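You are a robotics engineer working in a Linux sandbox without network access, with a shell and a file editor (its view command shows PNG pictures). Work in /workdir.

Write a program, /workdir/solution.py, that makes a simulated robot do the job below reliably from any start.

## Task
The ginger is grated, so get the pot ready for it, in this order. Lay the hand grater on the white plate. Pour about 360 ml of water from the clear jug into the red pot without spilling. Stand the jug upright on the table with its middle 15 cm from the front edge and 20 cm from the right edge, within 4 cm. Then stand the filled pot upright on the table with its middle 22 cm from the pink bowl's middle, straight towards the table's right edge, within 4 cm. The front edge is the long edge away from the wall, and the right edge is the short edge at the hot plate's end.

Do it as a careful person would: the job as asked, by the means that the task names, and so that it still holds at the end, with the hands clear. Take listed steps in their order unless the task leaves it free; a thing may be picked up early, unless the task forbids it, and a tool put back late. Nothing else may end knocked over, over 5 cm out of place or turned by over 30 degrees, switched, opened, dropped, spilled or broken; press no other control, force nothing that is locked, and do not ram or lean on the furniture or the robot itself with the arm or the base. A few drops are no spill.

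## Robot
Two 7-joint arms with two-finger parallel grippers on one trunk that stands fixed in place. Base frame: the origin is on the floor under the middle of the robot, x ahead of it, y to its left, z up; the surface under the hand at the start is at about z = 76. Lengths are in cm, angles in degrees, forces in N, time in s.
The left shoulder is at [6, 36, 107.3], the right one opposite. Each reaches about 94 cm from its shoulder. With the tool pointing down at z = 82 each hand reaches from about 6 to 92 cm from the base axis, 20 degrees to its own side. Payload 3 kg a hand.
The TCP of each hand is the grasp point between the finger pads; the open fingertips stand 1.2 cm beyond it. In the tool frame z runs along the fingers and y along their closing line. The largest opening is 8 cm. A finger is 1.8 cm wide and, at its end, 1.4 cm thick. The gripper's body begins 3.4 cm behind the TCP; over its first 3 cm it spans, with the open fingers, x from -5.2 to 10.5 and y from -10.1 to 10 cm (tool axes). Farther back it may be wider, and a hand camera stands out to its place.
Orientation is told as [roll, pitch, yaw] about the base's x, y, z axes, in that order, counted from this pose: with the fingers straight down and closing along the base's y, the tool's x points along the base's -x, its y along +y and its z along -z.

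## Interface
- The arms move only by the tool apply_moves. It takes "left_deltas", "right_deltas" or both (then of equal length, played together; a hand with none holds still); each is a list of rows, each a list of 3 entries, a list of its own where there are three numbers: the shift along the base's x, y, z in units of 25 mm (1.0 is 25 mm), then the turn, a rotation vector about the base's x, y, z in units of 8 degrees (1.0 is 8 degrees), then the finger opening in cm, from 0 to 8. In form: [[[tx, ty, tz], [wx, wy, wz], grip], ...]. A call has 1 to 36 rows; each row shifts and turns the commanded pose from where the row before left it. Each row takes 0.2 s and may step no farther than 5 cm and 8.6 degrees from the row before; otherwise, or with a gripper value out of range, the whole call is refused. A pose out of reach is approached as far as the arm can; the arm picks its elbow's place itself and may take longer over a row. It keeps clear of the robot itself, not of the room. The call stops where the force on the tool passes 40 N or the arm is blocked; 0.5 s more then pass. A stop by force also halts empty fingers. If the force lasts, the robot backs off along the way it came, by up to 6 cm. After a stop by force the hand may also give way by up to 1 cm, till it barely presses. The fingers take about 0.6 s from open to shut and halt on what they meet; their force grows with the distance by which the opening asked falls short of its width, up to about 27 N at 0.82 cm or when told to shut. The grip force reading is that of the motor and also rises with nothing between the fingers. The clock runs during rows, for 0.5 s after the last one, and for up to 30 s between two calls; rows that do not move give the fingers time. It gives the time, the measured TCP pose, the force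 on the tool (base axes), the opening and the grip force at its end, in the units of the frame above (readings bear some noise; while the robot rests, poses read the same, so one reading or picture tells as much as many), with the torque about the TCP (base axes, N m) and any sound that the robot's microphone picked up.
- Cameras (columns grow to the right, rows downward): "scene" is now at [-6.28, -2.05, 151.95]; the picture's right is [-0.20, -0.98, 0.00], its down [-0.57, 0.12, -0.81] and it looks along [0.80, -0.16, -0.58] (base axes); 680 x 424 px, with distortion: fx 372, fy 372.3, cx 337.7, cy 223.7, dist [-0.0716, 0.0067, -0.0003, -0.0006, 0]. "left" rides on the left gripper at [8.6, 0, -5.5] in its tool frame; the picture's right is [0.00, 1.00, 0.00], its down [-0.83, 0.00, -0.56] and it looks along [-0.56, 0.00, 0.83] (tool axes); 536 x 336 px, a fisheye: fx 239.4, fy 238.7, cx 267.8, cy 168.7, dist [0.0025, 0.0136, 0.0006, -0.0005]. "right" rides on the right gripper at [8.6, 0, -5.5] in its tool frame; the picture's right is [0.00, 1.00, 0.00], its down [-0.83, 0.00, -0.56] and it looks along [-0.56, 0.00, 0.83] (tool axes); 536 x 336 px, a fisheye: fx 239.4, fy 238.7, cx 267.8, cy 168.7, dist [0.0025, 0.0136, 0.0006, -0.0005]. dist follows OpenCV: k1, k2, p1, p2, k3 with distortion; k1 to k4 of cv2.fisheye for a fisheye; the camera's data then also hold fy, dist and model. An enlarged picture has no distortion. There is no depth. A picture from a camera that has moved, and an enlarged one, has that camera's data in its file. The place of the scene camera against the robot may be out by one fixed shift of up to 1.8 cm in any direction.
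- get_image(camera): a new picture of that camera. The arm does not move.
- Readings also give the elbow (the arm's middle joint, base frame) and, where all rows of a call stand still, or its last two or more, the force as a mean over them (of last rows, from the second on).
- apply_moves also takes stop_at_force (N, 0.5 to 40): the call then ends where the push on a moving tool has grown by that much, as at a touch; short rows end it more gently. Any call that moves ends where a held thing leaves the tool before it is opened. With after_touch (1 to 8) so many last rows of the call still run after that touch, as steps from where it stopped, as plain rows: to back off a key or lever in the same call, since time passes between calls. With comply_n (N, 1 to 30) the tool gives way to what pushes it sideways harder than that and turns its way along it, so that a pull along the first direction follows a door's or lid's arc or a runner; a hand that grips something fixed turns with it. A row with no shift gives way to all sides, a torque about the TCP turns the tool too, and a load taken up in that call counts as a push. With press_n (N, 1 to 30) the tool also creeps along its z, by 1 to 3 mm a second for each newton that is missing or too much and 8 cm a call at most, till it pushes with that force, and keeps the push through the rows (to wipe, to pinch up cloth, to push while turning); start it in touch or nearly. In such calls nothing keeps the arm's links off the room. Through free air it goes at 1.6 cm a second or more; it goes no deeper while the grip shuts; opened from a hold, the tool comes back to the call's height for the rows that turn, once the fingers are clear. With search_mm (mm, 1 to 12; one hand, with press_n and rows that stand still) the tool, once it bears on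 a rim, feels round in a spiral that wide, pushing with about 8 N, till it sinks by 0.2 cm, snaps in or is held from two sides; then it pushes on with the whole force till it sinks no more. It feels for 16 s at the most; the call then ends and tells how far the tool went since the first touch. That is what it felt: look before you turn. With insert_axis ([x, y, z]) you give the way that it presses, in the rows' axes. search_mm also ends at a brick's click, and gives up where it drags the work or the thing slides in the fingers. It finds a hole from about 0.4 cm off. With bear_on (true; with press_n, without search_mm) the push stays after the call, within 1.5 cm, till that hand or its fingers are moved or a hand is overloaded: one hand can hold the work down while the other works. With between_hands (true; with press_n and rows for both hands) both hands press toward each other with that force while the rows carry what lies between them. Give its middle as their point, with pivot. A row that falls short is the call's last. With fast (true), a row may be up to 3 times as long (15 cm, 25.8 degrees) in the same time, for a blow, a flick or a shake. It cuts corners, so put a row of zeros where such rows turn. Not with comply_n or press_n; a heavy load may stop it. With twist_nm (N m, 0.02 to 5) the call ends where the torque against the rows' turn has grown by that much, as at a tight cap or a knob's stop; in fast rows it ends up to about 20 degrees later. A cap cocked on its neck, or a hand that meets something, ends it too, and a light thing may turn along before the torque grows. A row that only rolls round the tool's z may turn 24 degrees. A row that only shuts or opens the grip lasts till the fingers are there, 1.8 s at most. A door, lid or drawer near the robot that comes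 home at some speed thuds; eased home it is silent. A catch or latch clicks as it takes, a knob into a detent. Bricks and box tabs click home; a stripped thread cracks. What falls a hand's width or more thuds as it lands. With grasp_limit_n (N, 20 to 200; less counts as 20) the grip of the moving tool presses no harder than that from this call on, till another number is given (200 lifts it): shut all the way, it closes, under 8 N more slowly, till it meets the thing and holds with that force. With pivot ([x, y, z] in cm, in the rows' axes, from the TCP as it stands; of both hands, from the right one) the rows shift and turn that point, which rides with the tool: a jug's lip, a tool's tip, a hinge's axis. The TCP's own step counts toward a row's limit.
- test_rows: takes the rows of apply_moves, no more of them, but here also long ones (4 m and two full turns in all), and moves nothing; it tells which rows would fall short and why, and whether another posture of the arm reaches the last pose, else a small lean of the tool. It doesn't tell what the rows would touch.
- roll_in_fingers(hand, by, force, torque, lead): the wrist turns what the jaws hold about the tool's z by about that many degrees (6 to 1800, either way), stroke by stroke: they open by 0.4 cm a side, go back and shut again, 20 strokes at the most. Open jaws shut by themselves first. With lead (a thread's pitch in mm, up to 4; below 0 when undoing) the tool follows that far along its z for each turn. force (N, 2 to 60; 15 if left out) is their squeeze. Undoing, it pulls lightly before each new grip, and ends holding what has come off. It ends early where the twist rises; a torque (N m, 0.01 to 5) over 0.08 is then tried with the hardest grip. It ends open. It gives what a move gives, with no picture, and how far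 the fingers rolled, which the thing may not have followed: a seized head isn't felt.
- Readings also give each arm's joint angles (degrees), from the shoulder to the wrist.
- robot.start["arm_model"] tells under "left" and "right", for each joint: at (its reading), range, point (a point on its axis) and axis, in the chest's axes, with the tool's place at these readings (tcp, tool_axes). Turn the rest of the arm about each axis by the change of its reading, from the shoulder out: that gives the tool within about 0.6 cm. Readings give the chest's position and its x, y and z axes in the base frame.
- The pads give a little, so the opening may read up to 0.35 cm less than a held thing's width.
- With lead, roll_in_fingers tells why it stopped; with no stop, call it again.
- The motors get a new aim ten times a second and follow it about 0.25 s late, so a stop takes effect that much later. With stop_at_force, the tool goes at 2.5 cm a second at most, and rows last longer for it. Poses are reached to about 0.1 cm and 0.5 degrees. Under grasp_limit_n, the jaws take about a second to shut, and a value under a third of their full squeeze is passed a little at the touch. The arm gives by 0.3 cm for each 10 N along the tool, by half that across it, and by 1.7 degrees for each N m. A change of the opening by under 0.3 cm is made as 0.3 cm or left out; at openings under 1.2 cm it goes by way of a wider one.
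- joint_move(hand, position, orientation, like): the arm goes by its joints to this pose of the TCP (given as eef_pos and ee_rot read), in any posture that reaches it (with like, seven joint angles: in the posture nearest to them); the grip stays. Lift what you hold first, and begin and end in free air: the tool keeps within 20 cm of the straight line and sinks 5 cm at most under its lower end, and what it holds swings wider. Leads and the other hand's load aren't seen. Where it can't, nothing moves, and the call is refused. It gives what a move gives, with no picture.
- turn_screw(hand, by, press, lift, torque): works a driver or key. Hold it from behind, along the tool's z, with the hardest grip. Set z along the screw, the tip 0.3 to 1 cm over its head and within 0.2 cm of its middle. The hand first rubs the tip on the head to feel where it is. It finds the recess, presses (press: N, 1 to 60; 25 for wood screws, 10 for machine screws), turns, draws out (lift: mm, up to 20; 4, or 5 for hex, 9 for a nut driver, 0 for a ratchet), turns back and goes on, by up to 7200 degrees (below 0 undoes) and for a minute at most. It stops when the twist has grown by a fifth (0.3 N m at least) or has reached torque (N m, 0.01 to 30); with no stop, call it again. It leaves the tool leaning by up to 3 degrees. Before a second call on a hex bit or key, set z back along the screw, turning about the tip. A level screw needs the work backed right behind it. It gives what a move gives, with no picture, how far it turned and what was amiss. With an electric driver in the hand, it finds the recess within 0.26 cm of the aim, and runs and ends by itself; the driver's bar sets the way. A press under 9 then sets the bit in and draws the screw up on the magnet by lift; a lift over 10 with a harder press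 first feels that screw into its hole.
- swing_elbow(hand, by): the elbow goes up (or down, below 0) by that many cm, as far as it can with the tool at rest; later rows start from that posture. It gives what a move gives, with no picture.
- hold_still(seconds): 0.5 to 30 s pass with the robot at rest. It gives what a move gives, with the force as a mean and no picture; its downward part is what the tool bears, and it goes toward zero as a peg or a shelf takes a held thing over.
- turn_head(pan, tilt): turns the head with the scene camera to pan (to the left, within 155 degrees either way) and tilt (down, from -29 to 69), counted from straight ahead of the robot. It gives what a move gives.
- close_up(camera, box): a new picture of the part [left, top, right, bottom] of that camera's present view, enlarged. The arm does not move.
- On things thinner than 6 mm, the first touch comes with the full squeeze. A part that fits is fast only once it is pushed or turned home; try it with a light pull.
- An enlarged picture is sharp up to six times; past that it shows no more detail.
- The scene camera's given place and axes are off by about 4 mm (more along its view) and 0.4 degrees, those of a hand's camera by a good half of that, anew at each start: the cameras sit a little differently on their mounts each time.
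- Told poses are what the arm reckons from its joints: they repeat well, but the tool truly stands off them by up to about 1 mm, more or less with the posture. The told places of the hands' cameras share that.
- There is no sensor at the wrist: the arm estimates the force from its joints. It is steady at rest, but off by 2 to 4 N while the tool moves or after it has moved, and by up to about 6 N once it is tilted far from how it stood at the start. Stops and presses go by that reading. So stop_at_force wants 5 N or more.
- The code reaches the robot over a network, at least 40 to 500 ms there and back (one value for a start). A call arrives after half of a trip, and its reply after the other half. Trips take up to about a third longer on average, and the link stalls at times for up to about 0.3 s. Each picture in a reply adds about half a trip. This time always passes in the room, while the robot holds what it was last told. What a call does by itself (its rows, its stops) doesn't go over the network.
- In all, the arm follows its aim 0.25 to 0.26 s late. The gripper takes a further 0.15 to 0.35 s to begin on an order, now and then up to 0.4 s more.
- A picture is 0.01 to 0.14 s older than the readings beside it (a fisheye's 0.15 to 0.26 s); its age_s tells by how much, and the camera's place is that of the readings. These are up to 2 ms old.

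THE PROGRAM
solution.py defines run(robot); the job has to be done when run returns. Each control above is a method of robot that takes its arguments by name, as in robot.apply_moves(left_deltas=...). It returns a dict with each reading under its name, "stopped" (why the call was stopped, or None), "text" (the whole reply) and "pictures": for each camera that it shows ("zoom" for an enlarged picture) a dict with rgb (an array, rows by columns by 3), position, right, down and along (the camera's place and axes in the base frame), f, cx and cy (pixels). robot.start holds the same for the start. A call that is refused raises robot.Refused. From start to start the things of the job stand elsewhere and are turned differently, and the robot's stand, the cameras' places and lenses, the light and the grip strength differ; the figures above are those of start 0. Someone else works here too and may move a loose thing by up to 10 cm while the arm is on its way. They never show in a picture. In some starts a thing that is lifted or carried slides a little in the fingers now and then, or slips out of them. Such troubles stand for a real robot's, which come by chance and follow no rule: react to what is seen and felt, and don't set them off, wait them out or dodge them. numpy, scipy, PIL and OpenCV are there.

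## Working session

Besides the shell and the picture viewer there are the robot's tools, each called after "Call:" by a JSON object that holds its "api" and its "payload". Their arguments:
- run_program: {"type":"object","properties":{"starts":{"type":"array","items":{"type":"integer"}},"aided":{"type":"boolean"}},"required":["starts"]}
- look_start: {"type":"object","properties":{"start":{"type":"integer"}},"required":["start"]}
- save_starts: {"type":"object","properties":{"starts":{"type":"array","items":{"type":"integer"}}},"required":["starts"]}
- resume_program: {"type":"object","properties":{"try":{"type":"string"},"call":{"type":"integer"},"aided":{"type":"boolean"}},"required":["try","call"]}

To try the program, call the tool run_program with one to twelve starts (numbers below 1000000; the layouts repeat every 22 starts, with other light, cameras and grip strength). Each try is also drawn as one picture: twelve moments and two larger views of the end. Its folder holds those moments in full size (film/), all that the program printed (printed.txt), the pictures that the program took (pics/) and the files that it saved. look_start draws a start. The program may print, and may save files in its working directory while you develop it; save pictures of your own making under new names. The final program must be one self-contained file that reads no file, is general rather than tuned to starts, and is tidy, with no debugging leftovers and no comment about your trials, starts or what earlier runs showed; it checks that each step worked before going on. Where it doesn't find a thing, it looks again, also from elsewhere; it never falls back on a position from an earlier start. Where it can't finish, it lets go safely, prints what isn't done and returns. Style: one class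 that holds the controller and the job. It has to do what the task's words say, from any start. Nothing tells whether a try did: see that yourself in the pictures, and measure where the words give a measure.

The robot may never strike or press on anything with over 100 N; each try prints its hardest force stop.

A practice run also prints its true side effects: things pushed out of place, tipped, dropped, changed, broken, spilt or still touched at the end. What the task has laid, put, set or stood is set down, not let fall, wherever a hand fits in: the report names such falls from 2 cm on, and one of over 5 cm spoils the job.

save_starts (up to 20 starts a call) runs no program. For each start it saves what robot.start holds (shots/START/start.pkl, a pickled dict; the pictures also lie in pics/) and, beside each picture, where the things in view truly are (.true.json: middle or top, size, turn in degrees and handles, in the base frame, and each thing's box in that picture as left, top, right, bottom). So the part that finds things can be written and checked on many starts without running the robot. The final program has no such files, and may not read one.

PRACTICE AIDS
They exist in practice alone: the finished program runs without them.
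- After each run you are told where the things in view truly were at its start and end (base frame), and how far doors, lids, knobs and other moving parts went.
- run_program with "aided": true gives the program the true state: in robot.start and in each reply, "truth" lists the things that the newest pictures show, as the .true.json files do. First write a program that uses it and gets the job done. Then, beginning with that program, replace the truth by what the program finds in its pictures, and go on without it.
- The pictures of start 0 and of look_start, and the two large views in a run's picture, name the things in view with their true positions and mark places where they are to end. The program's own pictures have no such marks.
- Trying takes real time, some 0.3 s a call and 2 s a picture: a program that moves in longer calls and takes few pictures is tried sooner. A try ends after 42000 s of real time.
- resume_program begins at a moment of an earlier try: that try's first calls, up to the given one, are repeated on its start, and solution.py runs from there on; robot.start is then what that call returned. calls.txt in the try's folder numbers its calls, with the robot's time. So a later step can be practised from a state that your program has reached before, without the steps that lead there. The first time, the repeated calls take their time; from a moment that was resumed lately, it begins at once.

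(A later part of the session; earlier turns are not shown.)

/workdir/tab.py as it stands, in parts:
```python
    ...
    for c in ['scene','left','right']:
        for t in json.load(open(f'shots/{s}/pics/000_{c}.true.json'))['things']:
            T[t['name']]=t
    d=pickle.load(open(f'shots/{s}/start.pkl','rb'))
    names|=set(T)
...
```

```bash
cd /workdir; ls -R runs/003_start0 | head -50; cat runs/003_start0/calls.txt; cut -c1-900 runs/003_start0/printed.txt | head -80
```

```text
runs/003_start0:
calls.txt
film
film.png
pics
printed.txt
solution.py

runs/003_start0/film:
00_0s.png
01_0s.png
02_0s.png
03_5s.png
04_5s.png
05_5s.png
06_5s.png
07_5s.png
08_5s.png
09_5s.png
10_5s.png
11_5s.png

runs/003_start0/pics:
000_left.json
000_left.png
000_right.json
000_right.png
000_scene.json
000_scene.png
001_zoom.json
001_zoom.png
002_zoom.json
002_zoom.png
003_zoom.json
003_zoom.png
004_zoom.json
004_zoom.png
005_left.json
005_left.png
1 0.1 s close_up
2 0.3 s close_up
3 0.5 s close_up
4 0.7 s close_up
5 0.8 s get_image
6 2.5 s hold_still
7 3.7 s apply_moves
8 3.8 s test_rows
9 3.9 s test_rows
10 5.1 s turn_head
[{"name": "hand grater", "centre": [67.7, 1.7, 76.9], "size": [22.6, 5.9, 1.9], "yaw": 5.0, "tilt": 3, "foot_top_z": [75.5, 78.3]}, {"name": "side plate", "centre": [66.0, 22.9, 76.9], "size": [18.0, 17.7, 1.8], "yaw": -16.0, "tilt": 0, "foot_top_z": [76.0, 77.8]}, {"name": "water jug", "centre": [56.8, -12.9, 86.5], "size": [17.5, 11.9, 21.0], "yaw": -83.0, "tilt": 0, "foot_top_z": [76.0, 97.0], "handles": [[57.8, -20.9, 89.4]]}, {"name": "red milk pot", "centre": [85.0, -17.5, 81.3], "size": [25.0, 12.5, 10.6], "yaw": -92.0, "tilt": 0, "foot_top_z": [76.0, 86.7], "handles": [[84.8, -24.2, 85.8]]}, {"name": "dark wooden table", "top": [90.5, 25.0, 76.0], "size":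 [146.0, 81.0], "yaw": -90.0}]
3.50 times; it has an f, cx and cy of its own
{'position': array([ -6.28,  -2.05, 151.95]), 'right': array([-0.1985, -0.9801,  0.    ]), 'down': array([-0.5725,  0.1159, -0.8117]), 'along': array([ 0.7955, -0.1611, -0.5841]), 'f': 1300.6, 'cx': 349.4, 'cy': -4.7, 'age_s': 0.047, 'rgb': (423, 680, 3)}
dict_keys(['stopped', 'text', '3.50 times; it has an f, cx and cy of its own', 'truth', 'pictures'])
taken
time: 2.5
left_eef_pos: [63.73, 17.16, 117.17]
left_ee_rot: [0.0, 0.1, 0.2]
left_ft_force: [0.0, 0.0, 0.0]
left_mean force: [0.03, 0.01, -0.05]
left_torque: [0.0, 0.0, 0.0]
left_width: 8.01
left_finger_force: 0.0
left_joint angles: [12.8, 8.2, 5.7, 93.2, -0.8, 78.7, 18.8]
left_elbow: [18.21, 32.4, 137.4]
right_eef_pos: [47.47, -27.85, 120.71]
right_ee_rot: [0.0, 0.0, 0.1]
right_ft_force: [-0.2, -0.1, 0.2]
right_mean force: [-0.13, -0.08, 0.11]
right_torque: [0.0, -0.05, -0.02]
right_width: 8.01
right_finger_force: 0.0
right_joint angles: [5.4, -24.9, 4.7, 124.1, 2.0, 80.8, 9.3]
right_elbow: [0.1, -35.91, 139.4]
chest position: [-0.01, 0.0, 107.29]
chest axes: [[1.0, 0.0, 0.0], [0.0, 1.0, 0.0], [0.0, 0.0, 1.0]]
head pan, tilt: [-11.4, 35.7]
time: 3.7
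left_eef_pos: [63.72, 17.16, 120.22]
left_ee_rot: [0.0, 0.0, 0.2]
left_ft_force: [-1.2, -1.2, -1.8]
left_torque: [0.12, -0.16, -0.06]
left_width: 8.01
left_finger_force: 0.1
left_joint angles: [12.8, 8.5, 5.8, 88.4, -0.8, 83.1, 18.8]
left_elbow: [18.3, 32.4, 137.31]
right_eef_pos: [47.47, -27.85, 120.71]
right_ee_rot: [0.0, 0.0, 0.1]
right_ft_force: [-0.1, 0.1, 0.1]
right_torque: [-0.02, -0.03, -0.02]
right_width: 8.01
right_finger_force: 0.2
right_joint angles: [5.4, -24.9, 4.7, 124.1, 2.0, 80.8, 9.3]
right_elbow: [0.1, -35.91, 139.4]
left joints allow a turn about the tool's z of: [230.0, -100.0]
chest position: [-0.01, 0.0, 107.29]
chest axes: [[1.0, 0.0, 0.0], [0.0, 1.0, 0.0], [0.0, 0.0, 1.0]]
head pan, tilt: [-11.4, 35.7] dict_keys([])
{'stopped': None, 'time': 3.7, 'left_eef_pos': [63.72, 17.16, 120.22], 'left_ee_rot': [0.0, 0.0, 0.2], 'left_ft_force': [-1.2, -1.2, -1.8], 'left_torque': [0.12, -0.16, -0.06], 'left_width': 8.01, 'left_finger_force': 0.1, 'left_joint angles': [12.8, 8.5, 5.8, 88.4, -0.8, 83.1, 18.8], 'left_elbow': [18.3, 32.4, 137.31], 'right_eef_pos': [47.47, -27.85, 120.71], 'right_ee_rot': [0.0, 0.0, 0.1], 'right_ft_force': [-0.1, 0.1, 0.1], 'right_torque': [-0.02, -0.03, -0.02], 'right_width': 8.01, 'right_finger_force': 0.2, 'right_joint angles': [5.4, -24.9, 4.7, 124.1, 2.0, 80.8, 9.3], 'right_elbow': [0.1, -35.91, 139.4], "left joints allow a turn about the tool's z of": [230.0, -100.0], 'chest position': [-0.01, 0.0, 107.29], 'chest axes': [[1.0, 0.0, 0.0], [0.0, 1.0, 0.0], [0.0, 0.0, 1.0]], 'head pan, tilt': [-11.4, 35.7], 'truth': [{'name': 'hand grater', 'centre': [67.7, 1.7, 76.9], 'size': [
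{'stopped': None, 'text': 'left hand would fall short: row 1 (row 1: the arm is stretched; short by 62.9 cm and 0.0 degrees; no clear posture reaches the last pose from here)', 'left hand would fall short': 'row 1 (row 1: the arm is stretched; short by 62.9 cm and 0.0 degrees; no clear posture reaches the last pose from here)', 'truth': [{'name': 'hand grater', 'centre': [67.7, 1.7, 76.9], 'size': [22.6, 5.9, 1.9], 'yaw': 5.0, 'tilt': 3, 'foot_top_z': [75.5, 78.3]}, {'name': 'side plate', 'centre': [66.0, 22.9, 76.9], 'size': [18.0, 17.7, 1.8], 'yaw': -16.0, 'tilt': 0, 'foot_top_z': [76.0, 77.8]}, {'name': 'water jug', 'centre': [56.8, -12.9, 86.5], 'size': [17.5, 11.9, 21.0], 'yaw': -83.0, 'tilt': 0, 'foot_top_z': [76.0, 97.0], 'handles': [[57.8, -20.9, 89.4]]}, {'name': 'red milk pot', 'centre': [85.0, -17.5, 81.3], 'size': [25.0, 12.5, 10.6], 'yaw': -92.0, 'tilt': 0, 'foot_top_z': [76
{'stopped': None, 'text': 'every row is in reach', 'every row is in reach': '', 'truth': [{'name': 'hand grater', 'centre': [67.7, 1.7, 76.9], 'size': [22.6, 5.9, 1.9], 'yaw': 5.0, 'tilt': 3, 'foot_top_z': [75.5, 78.3]}, {'name': 'side plate', 'centre': [66.0, 22.9, 76.9], 'size': [18.0, 17.7, 1.8], 'yaw': -16.0, 'tilt': 0, 'foot_top_z': [76.0, 77.8]}, {'name': 'water jug', 'centre': [56.8, -12.9, 86.5], 'size': [17.5, 11.9, 21.0], 'yaw': -83.0, 'tilt': 0, 'foot_top_z': [76.0, 97.0], 'handles': [[57.8, -20.9, 89.4]]}, {'name': 'red milk pot', 'centre': [85.0, -17.5, 81.3], 'size': [25.0, 12.5, 10.6], 'yaw': -92.0, 'tilt': 0, 'foot_top_z': [76.0, 86.7], 'handles': [[84.8, -24.2, 85.8]]}, {'name': 'dark wooden table', 'top': [90.5, 25.0, 76.0], 'size': [146.0, 81.0], 'yaw': -90.0}]}
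time: 5.1
left_eef_pos: [63.72, 17.16, 120.19]
left_ee_rot: [0.0, 0.1, 0.2]
left_ft_force: [-1.2, -1.3, -2.0]
left_torque: [0.13, -0.16, -0.06]
left_width: 8.01
left_finger_force: 0.0
left_joint angles: [12.8, 8.5, 5.8, 88.4, -0.8, 83.1, 18.8]
left_elbow: [18.3, 32.4, 137.31]
right_eef_pos: [47.47, -27.85, 120.71]
right_ee_rot: [0.0, 0.0, 0.1]
right_ft_force: [-0.1, -0.3, 0.2]
right_torque: [0.02, -0.04, -0.02]
right_width: 8.01
right_finger_force: 0.0
right_joint angles: [5.4, -24.9, 4.7, 124.1, 2.0, 80.8, 9.3]
right_elbow: [0.1, -35.91, 139.4]
chest position: [-0.01, 0.0, 107.29]
chest axes: [[1.0, 0.0, 0.0], [0.0, 1.0, 0.0], [0.0, 0.0, 1.0]]
head pan, tilt: [0.0, 45.0] dict_keys([])
['Refused', 'start']
```

View /workdir/runs/003_start0/pics/001_zoom.png

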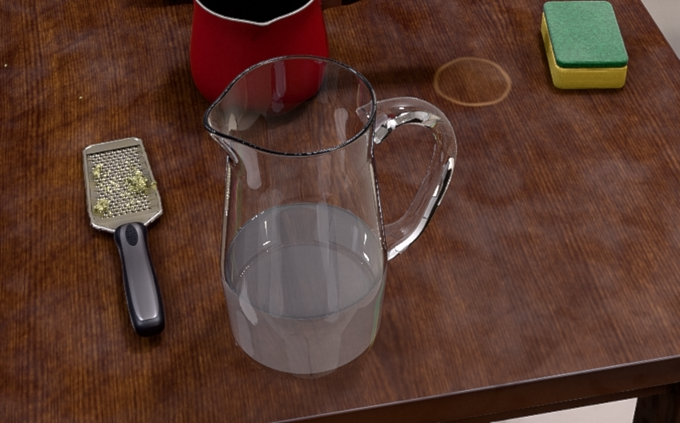

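View /workdir/runs/003_start0/pics/002_zoom.png

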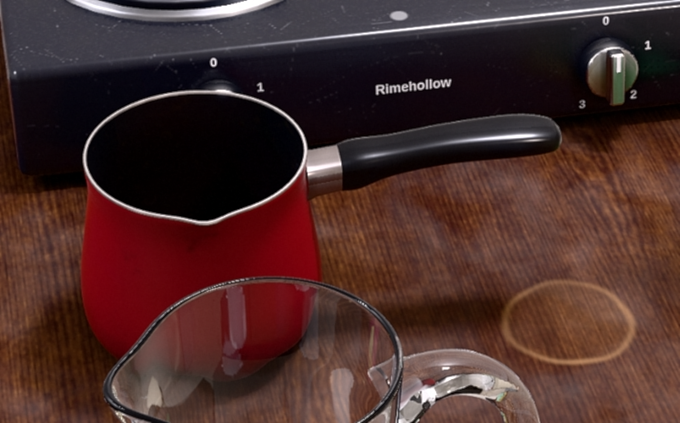

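View /workdir/runs/003_start0/pics/003_zoom.png

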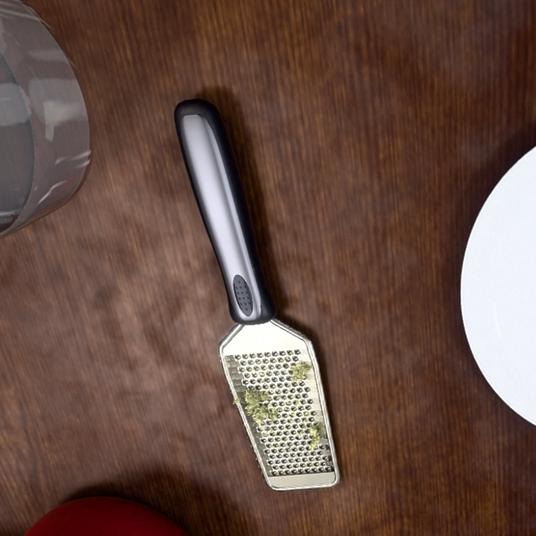

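View /workdir/runs/003_start0/film.png

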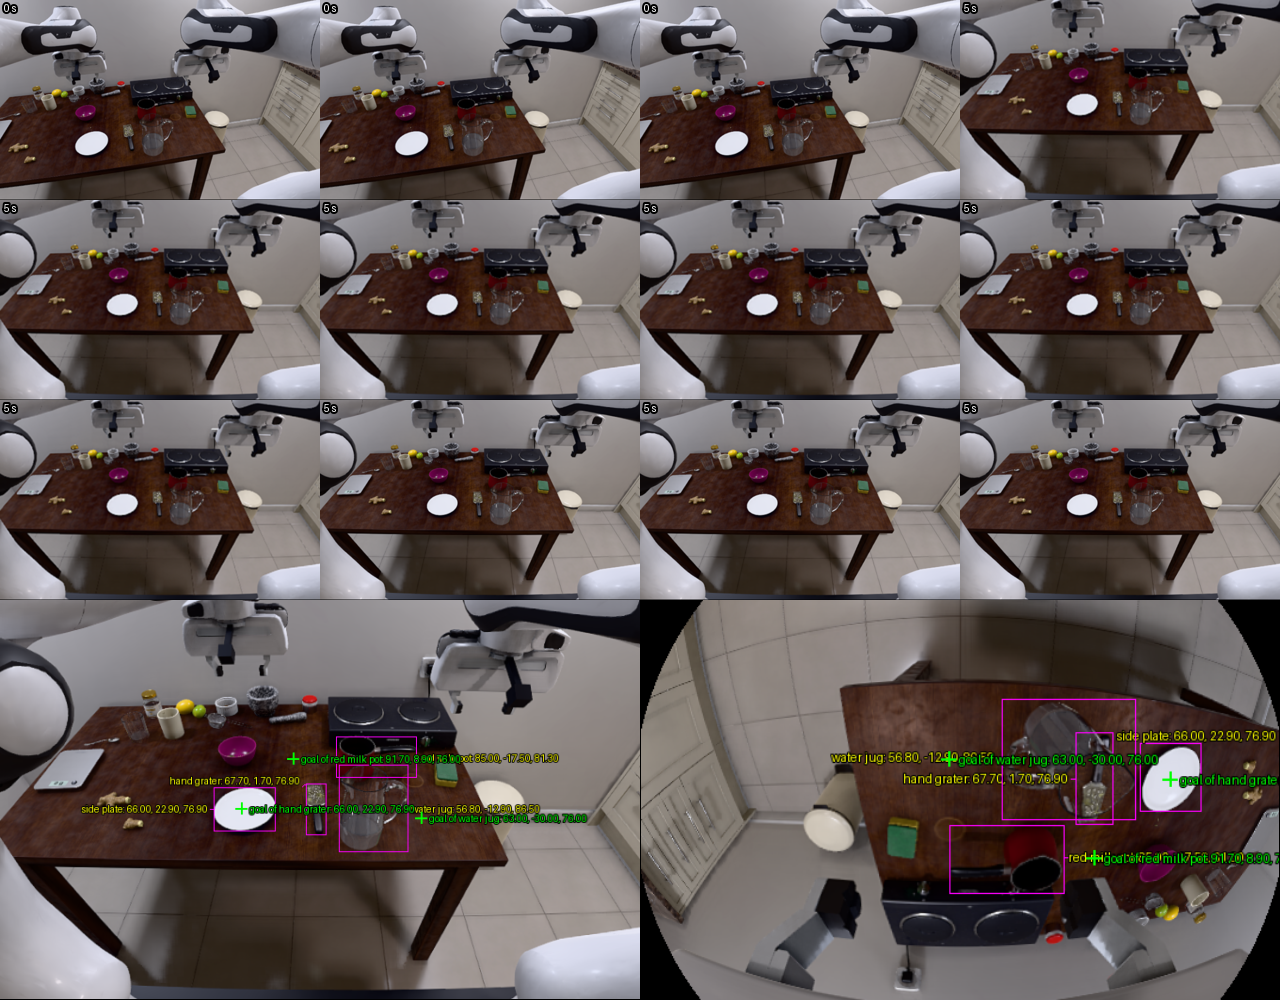

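```bash
cd /workdir; cat > cam.py <<'E'
import numpy as np, cv2, json, pickle
from PIL import Image
def load(path):
    c=json.load(open(path.replace('.png','.json')))
    for k in ['position','right','down','along']: c[k]=np.array(c[k],float)
    c['rgb']=np.array(Image.open(path).convert('RGB'))
    return c
def proj(c,P):
    P=np.atleast_2d(np.asarray(P,float))-c['position']
    x,y,z=P@c['right'],P@c['down'],P@c['along']
    fy=c.get('fy',c['f']); m=c.get('model')
    if m=='fisheye':
        r=np.hypot(x,y)+1e-12; t=np.arctan2(r,z); k=c['dist']
        td=t*(1+k[0]*t**2+k[1]*t**4+k[2]*t**6+k[3]*t**8)
        u,v=x/r*td,y/r*td
    else:
        u,v=x/z,y/z
        if m=='radial':
            k1,k2,p1,p2,k3=c['dist']; r2=u*u+v*v; s=1+k1*r2+k2*r2**2+k3*r2**3
            u,v=u*s+2*p1*u*v+p2*(r2+2*u*u), v*s+p1*(r2+2*v*v)+2*p2*u*v
    return np.stack([c['cx']+c['f']*u,c['cy']+fy*v],-1)
def ray(c,uv):
    uv=np.atleast_2d(np.asarray(uv,float)); fy=c.get('fy',c['f']); m=c.get('model')
    K=np.array([[c['f'],0,c['cx']],[0,fy,c['cy']],[0,0,1]])
    if m=='fisheye': n=cv2.fisheye.undistortPoints(uv[:,None],K,np.array(c['dist']))[:,0]
    elif m=='radial': n=cv2.undistortPoints(uv[:,None],K,np.array(c['dist']))[:,0]
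    else: n=(uv-[c['cx'],c['cy']])/[c['f'],fy]
    d=n[:,:1]*c['right']+n[:,1:]*c['down']+c['along']
    return d/np.linalg.norm(d,axis=1,keepdims=True)
def hit(c,uv,z):
    d=ray(c,uv); return c['position']+d*((z-c['position'][2])/d[:,2:])
def ortho(c,x0,x1,y0,y1,z,res):
    xs=np.arange(x1,x0,-res); ys=np.arange(y1,y0,-res)
    X,Y=np.meshgrid(xs,ys,indexing='ij')
    uv=proj(c,np.stack([X.ravel(),Y.ravel(),np.full(X.size,z)],-1)).reshape(*X.shape,2).astype(np.float32)
    return cv2.remap(c['rgb'],uv[...,0],uv[...,1],cv2.INTER_LINEAR)
def truth(s):
    T={}
    for c in ['scene','left','right']:
        for t in json.load(open(f'shots/{s}/pics/000_{c}.true.json'))['things']: T[t['name']]=t
    return T
def start(s): return pickle.load(open(f'shots/{s}/start.pkl','rb'))
E
python3 -c "
from cam import *
ims=[]
for s,cn in [(0,'right'),(0,'left')]:
    c=start(s)['pictures'][cn]
    im=ortho(c,40,140,-60,60,76,0.2).copy()
    for x in range(40,141,10): cv2.line(im,(0,int((140-x)/.2)),(600,int((140-x)/.2)),(0,255,0),1); cv2.putText(im,str(x),(0,int((140-x)/.2)),0,.4,(0,255,255))
    for y in range(-60,61,10): cv2.line(im,(int((60-y)/.2),0),(int((60-y)/.2),600),(0,255,0),1); cv2.putText(im,str(y),(int((60-y)/.2),10),0,.4,(0,255,255))
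    ims.append(im)
Image.fromarray(np.hstack(ims)).save('o.png')
for s in [0,22]:
  c=start(s)['pictures']['left']
  hsv=cv2.cvtColor(c['rgb'],cv2.COLOR_RGB2HSV)
  m=(hsv[...,0]>145)&(hsv[...,0]<172)&(hsv[...,1]>150)&(hsv[...,2]>50)
  n,l,st,ce=cv2.connectedComponentsWithStats(m.astype(np.uint8)); k=1+np.argmax(st[1:,4]); print(st[k],hit(c,ce[k],80.5))
"

```

```text
[ 289  177   57   44 1679] [[92.67036573 28.79460621 80.5       ]]
[ 279  198   62   47 1869] [[91.763226   28.66299381 80.5       ]]
```

View /workdir/o.png

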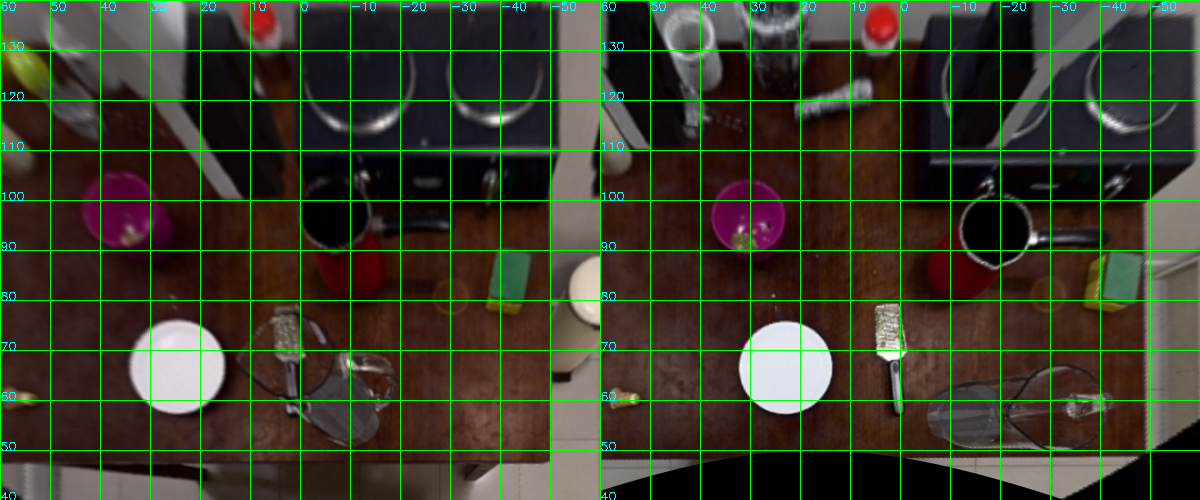

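Call:
{"api": "look_start", "payload": {"start": 2}}

```text
time: 0.0
left_eef_pos: [60.5, 22.24, 110.43]
left_ee_rot: [0.0, 0.1, 0.0]
left_ft_force: [0.0, 0.0, 0.0]
left_torque: [0.0, 0.0, 0.0]
left_width: 8.0
left_finger_force: 0.1
left_joint angles: [7.2, 1.2, 7.0, 112.1, -0.1, 66.8, 14.2]
left_elbow: [14.61, 33.89, 138.71]
right_eef_pos: [60.69, -30.03, 112.92]
right_ee_rot: [0.0, -0.1, 0.0]
right_ft_force: [0.0, 0.0, 0.0]
right_torque: [0.0, 0.0, 0.0]
right_width: 8.0
right_finger_force: 0.0
right_joint angles: [4.4, -1.7, 1.8, 111.9, 0.0, 69.7, 6.2]
right_elbow: [13.31, -35.21, 139.08]
chest position: [-0.01, 0.0, 107.29]
chest axes: [[1.0, -0.0002, 0.0], [0.0002, 1.0, 0.0], [0.0, 0.0, 1.0]]
head pan, tilt: [-6.8, 57.7]
pictures: runs/004_start2/pics/000_scene.png, runs/004_start2/pics/000_right.png, runs/004_start2/pics/000_left.png
```

View /workdir/runs/004_start2/pics/000_scene.png

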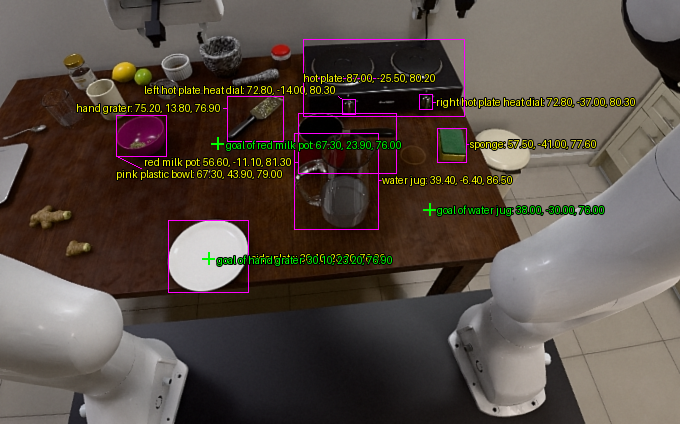

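View /workdir/runs/004_start2/pics/000_left.png

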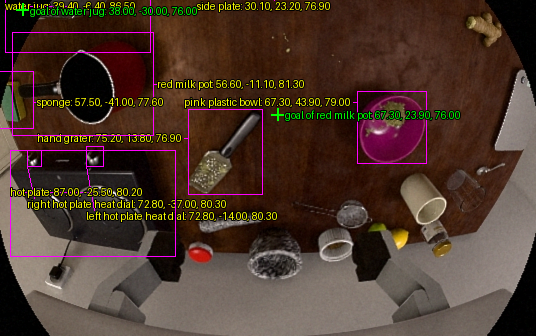

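```bash
cd /workdir; cat > dev.py <<'E'
import numpy as np, cv2
from scipy.spatial.transform import Rotation as Rot
import sys; sys.path.insert(0,'/workdir')
from cam import proj, ray, hit
R0=np.diag([-1.,1,-1])
def Rof(rpy): return Rot.from_euler('xyz',rpy,degrees=True).as_matrix()@R0
def rpyof(R): return Rot.from_matrix(R@R0).as_euler('xyz',degrees=True)
def rv(v): return Rot.from_rotvec(np.radians(v)).as_matrix()
def frame(z,x):
    z=np.array(z,float); z/=np.linalg.norm(z); x=np.array(x,float); x-=z*(x@z); x/=np.linalg.norm(x)
    return np.stack([x,np.cross(z,x),z],1)
def u(a): return np.array([np.cos(np.radians(a)),np.sin(np.radians(a)),0])
Z=np.array([0,0,1.])
CAM=np.array([8.6,0,-5.5]); CA=np.array([-0.56,0,0.83])
class D:
    def __init__(s,robot):
        s.r=robot; s.st=dict(robot.start); s.grip={'left':8,'right':8}
        if 'left_eef_pos' not in s.st: s.upd(robot.hold_still(seconds=0.5))
        for h in s.grip:
            if s.st[h+'_width']<7 and s.st[h+'_finger_force']>5: s.grip[h]=0
    def upd(s,r):
        s.st.update(r); return r
    def pose(s,h): return np.array(s.st[h+'_eef_pos']),Rof(s.st[h+'_ee_rot'])
    def T(s,n):
        for t in s.st.get('truth',[]):
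            if t['name']==n: return t
    def rows(s,h,poses,v=4.0,w=7.0,grip=None):
        p,R=s.pose(h); out=[]; g=s.grip[h] if grip is None else grip
        for q,Q in poses:
            d=np.array(q)-p; a=np.degrees(Rot.from_matrix(Q@R.T).as_rotvec())
            n=max(1,int(np.ceil(max(np.linalg.norm(d)/v,np.linalg.norm(a)/w))))
            out+= [[(d/n/2.5).tolist(),(a/n/8).tolist(),g]]*n
            p,R=np.array(q),Q
        return out
    def go(s,h,p,R=None,**k): return s.path(h,[(p,s.pose(h)[1] if R is None else R)],**k)
    def path(s,h,poses,v=4.0,w=7.0,grip=None,**k):
        if grip is not None: s.grip[h]=grip
        rows=s.rows(h,poses,v,w)
        for i in range(0,len(rows),36):
            r=s.upd(s.r.apply_moves(**{h+'_deltas':rows[i:i+36]},**k))
            if r['stopped']: print('STOPPED',r['stopped']); break
        p,R=s.pose(h); e=np.linalg.norm(p-poses[-1][0]); a=np.degrees(Rot.from_matrix(R@poses[-1][1].T).magnitude())
        if e>0.5 or a>1.5: print('  off by %.2f cm %.1f deg'%(e,a))
        return r
    def hand(s,h,g,**k):
        s.grip[h]=g
        return s.upd(s.r.apply_moves(**{h+'_deltas':[[[0,0,0],[0,0,0],g]]*3},**k))
    def jm(s,h,p,R,like=None):
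        k={} if like is None else {'like':[float(v) for v in like]}
        return s.upd(s.r.joint_move(hand=h,position=[float(v) for v in p],orientation=rpyof(R).tolist(),**k))
    def show(s,h,tag=''):
        t=s.st; print(tag,'t',t['time'],'p',t[h+'_eef_pos'],'r',t[h+'_ee_rot'],'F',t[h+'_ft_force'],'T',t[h+'_torque'],'w',t[h+'_width'],'ff',t[h+'_finger_force'],'q',t[h+'_joint angles'])
    def pic(s,c):
        return s.upd(s.r.get_image(camera=c))['pictures'][c]
    def zoom(s,c,pic,P,rad):
        P=np.array(P,float); d=P-pic['position']; dist=np.linalg.norm(d); uv=proj(pic,P)[0]; k=pic['f']*rad/dist
        H,W=pic['rgb'].shape[:2]
        box=[max(0,uv[0]-k),max(0,uv[1]-k),min(W-1,uv[0]+k),min(H-1,uv[1]+k)]
        return s.upd(s.r.close_up(camera=c,box=[int(b) for b in box]))['pictures']['zoom']
E
cat > solution.py <<'E'
import sys; sys.path.insert(0,'/workdir')
from dev import *
def run(robot):
    d=D(robot)
    J=np.array([56.5,-10.5,86.5])
    # left hand looks at the jug from above
    d.go('left',[60,25,120],Rof([0,0,0]))
    # right camera straight above the jug
    R=rv([0,34,0])@Rof([0,0,0])
    for tgt in [[56.5,-12,125],[85,-15,115]]:
        d.go('right',np.array(tgt)-R@CAM,R); d.show('right')
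        p=d.pic('right'); d.zoom('right',p,[tgt[0],tgt[1],90],12)
    # side view of the pot, from the robot's side
    R=rv([0,-30,0])@Rof([0,0,0])
    d.go('right',[60,-30,115],Rof([0,0,0]))
    d.go('right',[40,-30,115],Rof([0,0,0]))
    R=rv([0,0,7])@rv([0,-45,0])@Rof([0,0,0])
    d.go('right',np.array([26,-16,94])-R@CAM,R); d.show('right')
    p=d.pic('right'); d.zoom('right',p,J+[0,-2,0],12)
    d.go('right',[40,-35,115],R)
    R=rv([0,0,20])@rv([0,-42,0])@Rof([0,0,0])
    d.go('right',np.array([58,-36,110])-R@CAM,R); d.show('right')
    d.go('right',np.array([58,-36,92])-R@CAM,R); d.show('right')
    p=d.pic('right'); d.zoom('right',p,[85,-17,82],14)
E
```

```text
(no output)
```

Call:
{"api": "run_program", "payload": {"starts": [0], "aided": true}}

```text
start 0: the program ran to its end; ended at 21 s after 17 calls; force stops 0; side effects: none; picture: runs/005_start0/film.png
truly, at the start (base frame, cm): hand grater middle [67.7, 1.7, 76.9], turned 5.0 degrees; side plate middle [66.0, 22.9, 76.9], turned -16.0 degrees; water jug middle [56.8, -12.9, 86.5], turned -83.0 degrees; red milk pot middle [85.0, -17.5, 81.3], turned -92.0 degrees; dark wooden table top [90.5, 25.0, 76.0], turned -90.0 degrees
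truly, at the end (base frame, cm): hand grater middle [67.7, 1.7, 76.9], turned 5.0 degrees; side plate middle [66.0, 22.9, 76.9], turned -16.0 degrees; water jug middle [56.8, -12.9, 86.5], turned -83.0 degrees; red milk pot middle [85.0, -17.5, 81.3], turned -92.0 degrees; dark wooden table top [90.5, 25.0, 76.0], turned -90.0 degrees; sponge middle [82.5, -41.0, 77.6]; right hot plate heat dial middle [97.8, -37.0, 80.3], turned to 210.0 degrees (shut 210.0, open 0.0); left hot plate heat dial middle [97.8, -14.0, 80.3], turned to 210.0 degrees (shut 210.0, open 0.0)
truly, parts that move: right hot plate heat dial turns from 210 (shut) to 0 (open) degrees: 210 at the start, 210 to 210 on the way, 210 at the end; left hot plate heat dial turns from 210 (shut) to 0 (open) degrees: 210 at the start, 210 to 210 on the way, 210 at the end
 t 3.2 p [60.47, -12.02, 115.77] r [0.1, 33.9, -0.1] F [-4.0, 1.0, -0.4] T [-0.11, -0.46, 0.16] w 8.01 ff 0.1 q [12.4, 34.2, 11.2, 56.0, 7.8, 121.5, 25.8]
  off by 26.62 cm 0.1 deg
 t 4.9 p [64.02, -12.43, 114.31] r [0.1, 34.0, 0.0] F [-1.9, -1.1, 0.0] T [-0.12, -0.13, 0.05] w 8.01 ff 0.0 q [14.6, 53.5, 10.7, 24.3, 6.1, 134.0, 26.6]
 t 13.4 p [35.91, -14.85, 96.18] r [-0.1, -45.0, 7.4] F [1.9, 0.8, 0.0] T [-0.11, 0.06, 0.01] w 8.01 ff 0.0 q [-14.2, -41.8, 85.8, 164.9, 111.2, 0.0, -41.2]
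  off by 1.98 cm 1.1 deg
 t 19.1 p [65.52, -32.77, 111.97] r [-0.2, -42.4, 19.1] F [3.7, 0.8, -1.0] T [-0.1, 0.18, -0.06] w 8.01 ff 0.1 q [123.3, -21.4, -111.7, 97.7, 163.4, -32.7, -185.8]
 t 20.9 p [67.45, -32.5, 93.68] r [-0.2, -42.2, 20.3] F [2.0, 2.2, -0.1] T [-0.31, 0.18, -0.11] w 8.01 ff 0.0 q [142.5, -29.2, -131.3, 110.9, 134.1, -10.7, -158.6]
```

```bash
cd /workdir; cat > mont.py <<'E'
import sys
from PIL import Image, ImageDraw
out=sys.argv[1]; cols=int(sys.argv[2]); fs=sys.argv[3:]
ims=[Image.open(f).convert('RGB') for f in fs]
w=max(i.width for i in ims); h=max(i.height for i in ims)
M=Image.new('RGB',(w*cols,h*((len(ims)+cols-1)//cols)))
for k,i in enumerate(ims):
    ImageDraw.Draw(i).text((2,2),'/'.join(fs[k].split('/')[-3:]),fill=(0,255,0))
    M.paste(i,(w*(k%cols),h*(k//cols)))
if M.width>1700: M=M.resize((1700,int(M.height*1700/M.width)),Image.LANCZOS)
M.save(out)
E
ls runs/005_start0/pics; python3 mont.py o.png 3 runs/005_start0/pics/*zoom.png runs/005_start0/pics/00[57]_right.png; cat runs/005_start0/calls.txt
```

```text
000_left.json
000_left.png
000_right.json
000_right.png
000_scene.json
000_scene.png
003_right.json
003_right.png
004_zoom.json
004_zoom.png
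006_right.json
006_right.png
008_zoom.json
008_zoom.png
013_right.json
013_right.png
014_zoom.json
014_zoom.png
019_right.json
019_right.png
020_zoom.json
020_zoom.png
1 1.2 s apply_moves
2 3.2 s apply_moves
3 3.3 s get_image
4 3.4 s close_up
5 4.9 s apply_moves
6 5.0 s get_image
7 5.2 s close_up
8 8.2 s apply_moves
9 10.7 s apply_moves
10 13.4 s apply_moves
11 13.5 s get_image
12 13.7 s close_up
13 16.1 s apply_moves
14 19.1 s apply_moves
15 20.9 s apply_moves
16 21.0 s get_image
17 21.2 s close_upTraceback (most recent call last):
  File "/workdir/mont.py", line 4, in <module>
    ims=[Image.open(f).convert('RGB') for f in fs]
         ~~~~~~~~~~^^^
    fp = builtins.open(filename, "rb")
FileNotFoundError: [Errno 2] No such file or directory: 'runs/005_start0/pics/00[57]_right.png'
```

View /workdir/o.png

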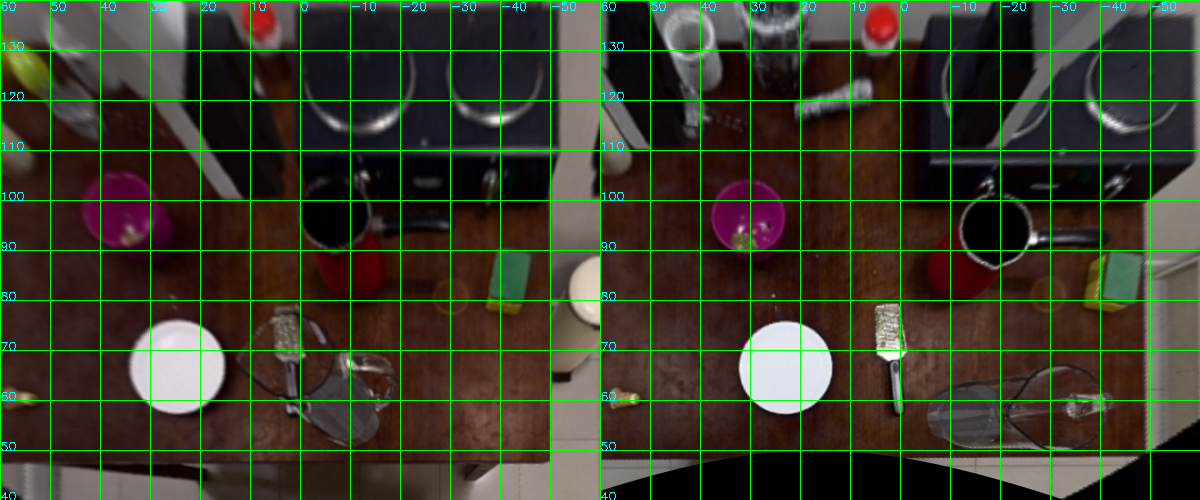

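```bash
cd /workdir; python3 mont.py o.png 3 runs/005_start0/pics/*zoom.png runs/005_start0/pics/01[39]_right.png
```

```text
(no output)
```

View /workdir/o.png

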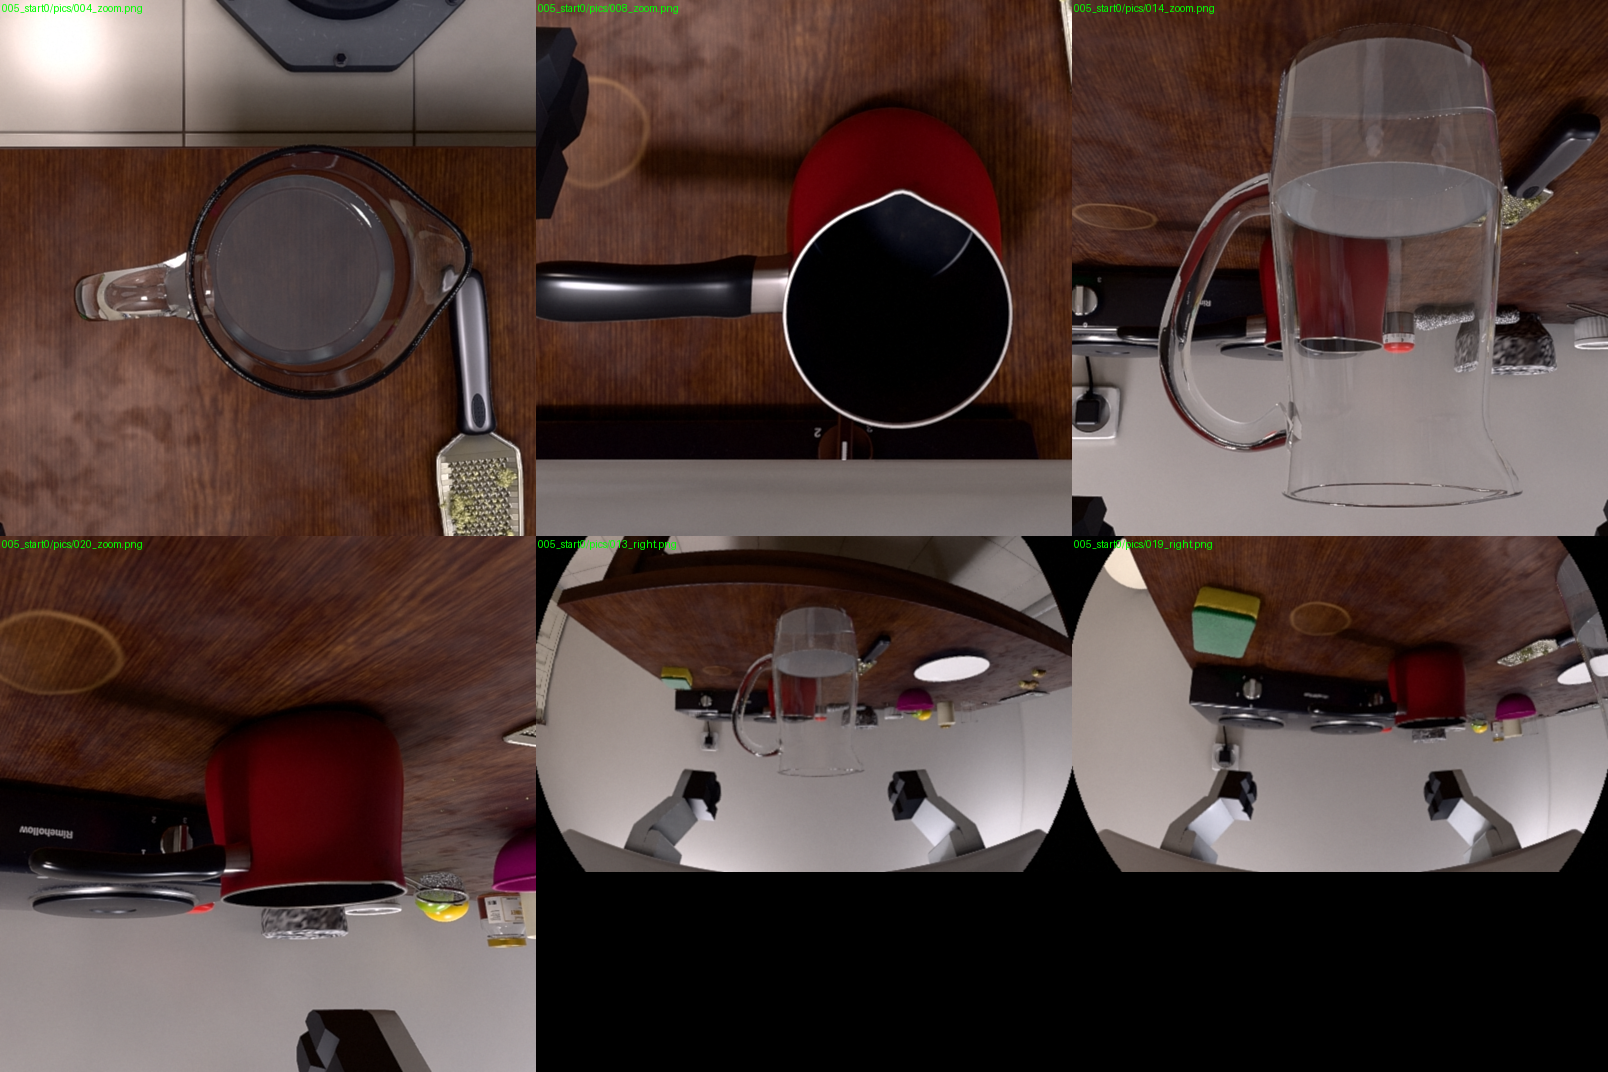

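```bash
cd /workdir; cat >> cam.py <<'E'
def plane(c,O,ex,ey,xr,yr,res,grid=1.0,lab=True):
    """picture of the plane O + x ex + y ey (y upward)"""
    xs=np.arange(xr[0],xr[1],res); ys=np.arange(yr[1],yr[0],-res)
    X,Y=np.meshgrid(xs,ys)
    P=np.array(O,float)+X.reshape(-1,1)*np.array(ex,float)+Y.reshape(-1,1)*np.array(ey,float)
    uv=proj(c,P).reshape(*X.shape,2).astype(np.float32)
    im=cv2.remap(c['rgb'],uv[...,0],uv[...,1],cv2.INTER_CUBIC)
    if grid:
        im=(255*(im/255.)**0.7).astype(np.uint8)
        for x in np.arange(np.ceil(xr[0]),xr[1],grid):
            for y in np.arange(np.ceil(yr[0]),yr[1],grid):
                cv2.circle(im,(int(round((x-xr[0])/res)),int(round((yr[1]-y)/res))),1 if (x%5 or y%5) else 3,(0,255,0),-1)
            if lab: cv2.putText(im,'%g'%x,(int((x-xr[0])/res)-5,10),0,.35,(0,255,255))
        for y in np.arange(np.ceil(yr[0]),yr[1],grid):
            if lab: cv2.putText(im,'%g'%y,(0,int((yr[1]-y)/res)+4),0,.35,(0,255,255))
    return im
def u(a): return np.array([np.cos(np.radians(a)),np.sin(np.radians(a)),0])
E
python3 -c "
from cam import *
c=load('runs/005_start0/pics/004_zoom.png'); print(c['position'])
O=np.array([56.8,-12.9,97])-u(-83)*2.2
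a=plane(c,O,u(-83),u(7),(-9,13),(-11,12),0.028)
c=load('runs/005_start0/pics/014_zoom.png'); print(c['position'])
O[2]=76
b=plane(c,O,u(-83),[0,0,1],(-9,13),(-1,22),0.028)
Image.fromarray(np.hstack([a,b])).save('o.png')
c=load('runs/005_start0/pics/008_zoom.png'); print(c['position'])
O=np.array([85,-17.5,86])-u(-92)*6.25
a=plane(c,O,u(-92),u(-2),(-8,20),(-9,8),0.034)
c=load('runs/005_start0/pics/020_zoom.png'); print(c['position'])
O[2]=76
b=plane(c,O,u(-92),[0,0,1],(-8,20),(-3,14),0.034)
Image.fromarray(np.hstack([a,b])).save('o2.png')
"
```

```text
[ 56.54 -11.96 124.91]
[ 26.09 -16.03  93.97]
[ 59.96 -12.42 123.61]
[ 58.06 -35.91  91.95]
```

View /workdir/o.png

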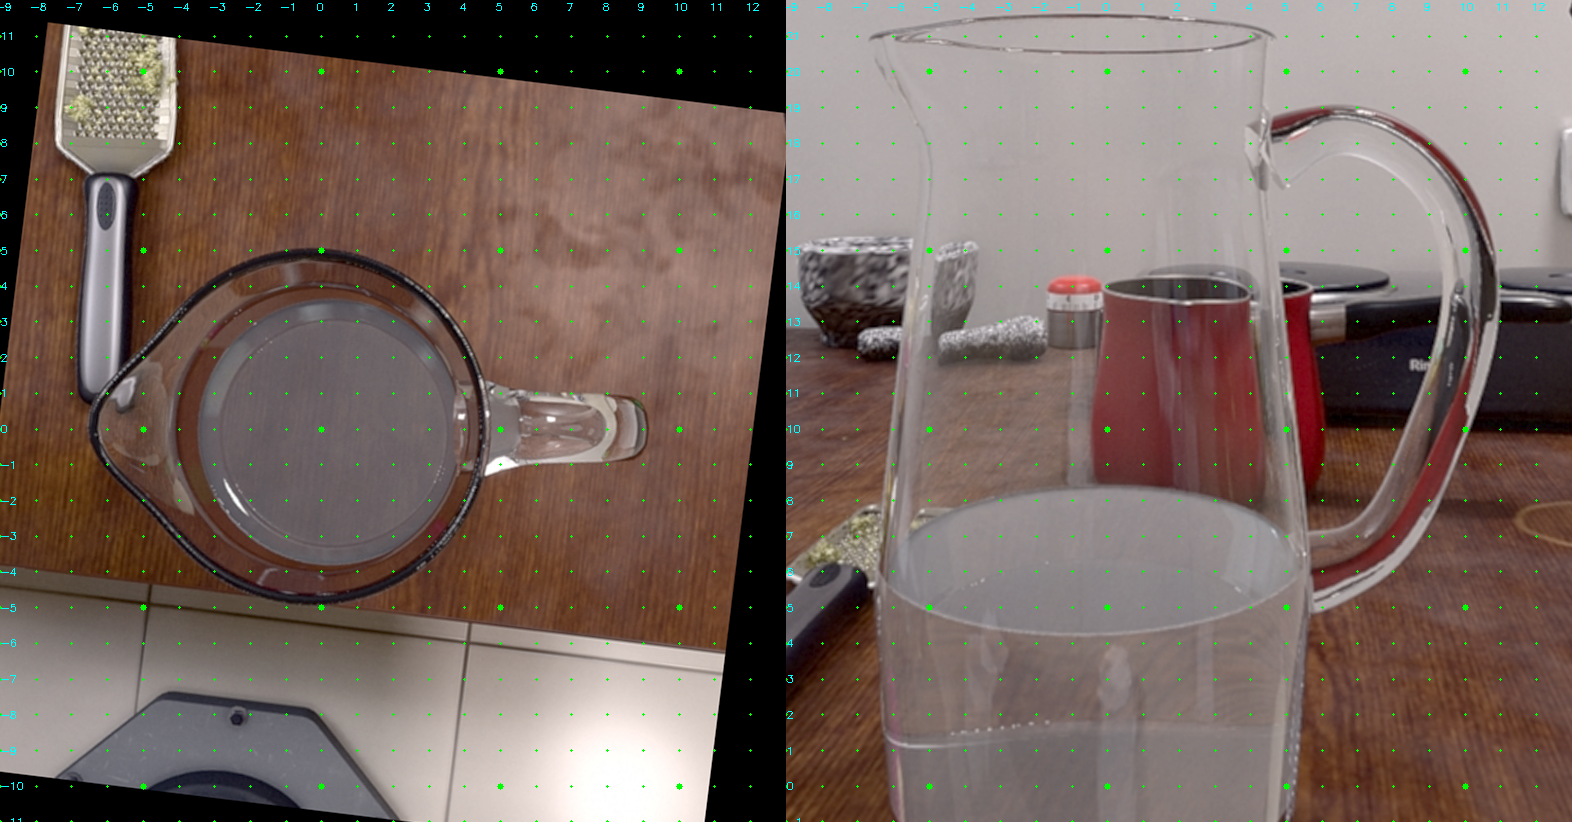

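View /workdir/o2.png

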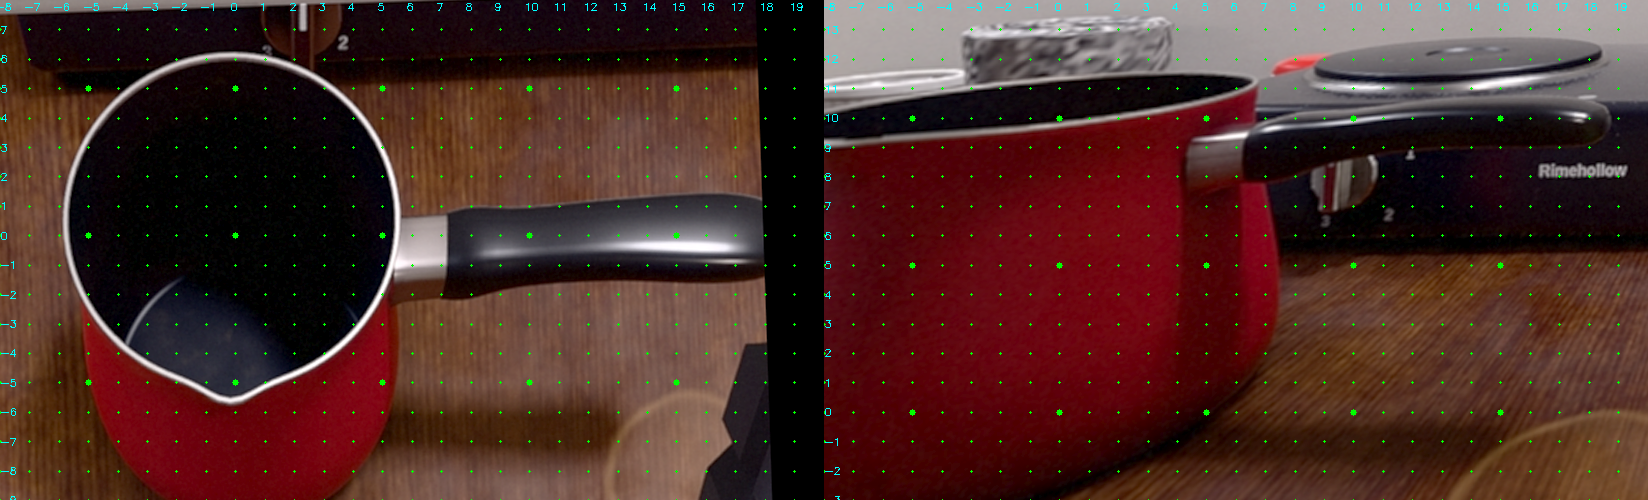

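```bash
cd /workdir; cat > solution.py <<'E'
import sys; sys.path.insert(0,'/workdir')
from dev import *
def run(robot):
    d=D(robot); h='right'
    d.go('left',[50,40,120],Rof([0,0,0]))
    def jug():
        d.pic('scene'); t=d.T('water jug'); print('   jug',t['centre'],t['yaw'],t['tilt'],t['foot_top_z'],t['handles']); return t
    for a,(r,z) in [(90,(6.9,18.0)),(45,(8.9,16.8)),(10,(10.0,13.3))]:
        t=jug(); e=u(t['yaw']); A=np.array(t['centre'])-2.45*e; A[2]=76
        zt=-e*np.cos(np.radians(a))-Z*np.sin(np.radians(a))
        R=frame(zt,e*np.sin(np.radians(a))-Z*np.cos(np.radians(a)))
        P=A+r*e+z*Z
        d.go(h,P-zt*10,R); d.show(h,'pre')
        d.go(h,P,R,v=2); d.show(h,'at')
        d.hand(h,0); d.show(h,'shut')
        d.go(h,P+Z*0.5,R,v=0.25); d.show(h,'up.5'); jug()
        d.go(h,P+Z*3,R,v=0.4); d.show(h,'up3'); jug()
        r=d.upd(robot.hold_still(seconds=5)); d.show(h,'hold'); print(r[h+'_mean force']); jug()
        d.go(h,P,R,v=0.4); d.show(h,'down'); jug()
        d.hand(h,8); d.show(h,'open')
        d.go(h,P-zt*10,R); d.show(h,'pre')
E
```

```text
(no output)
```

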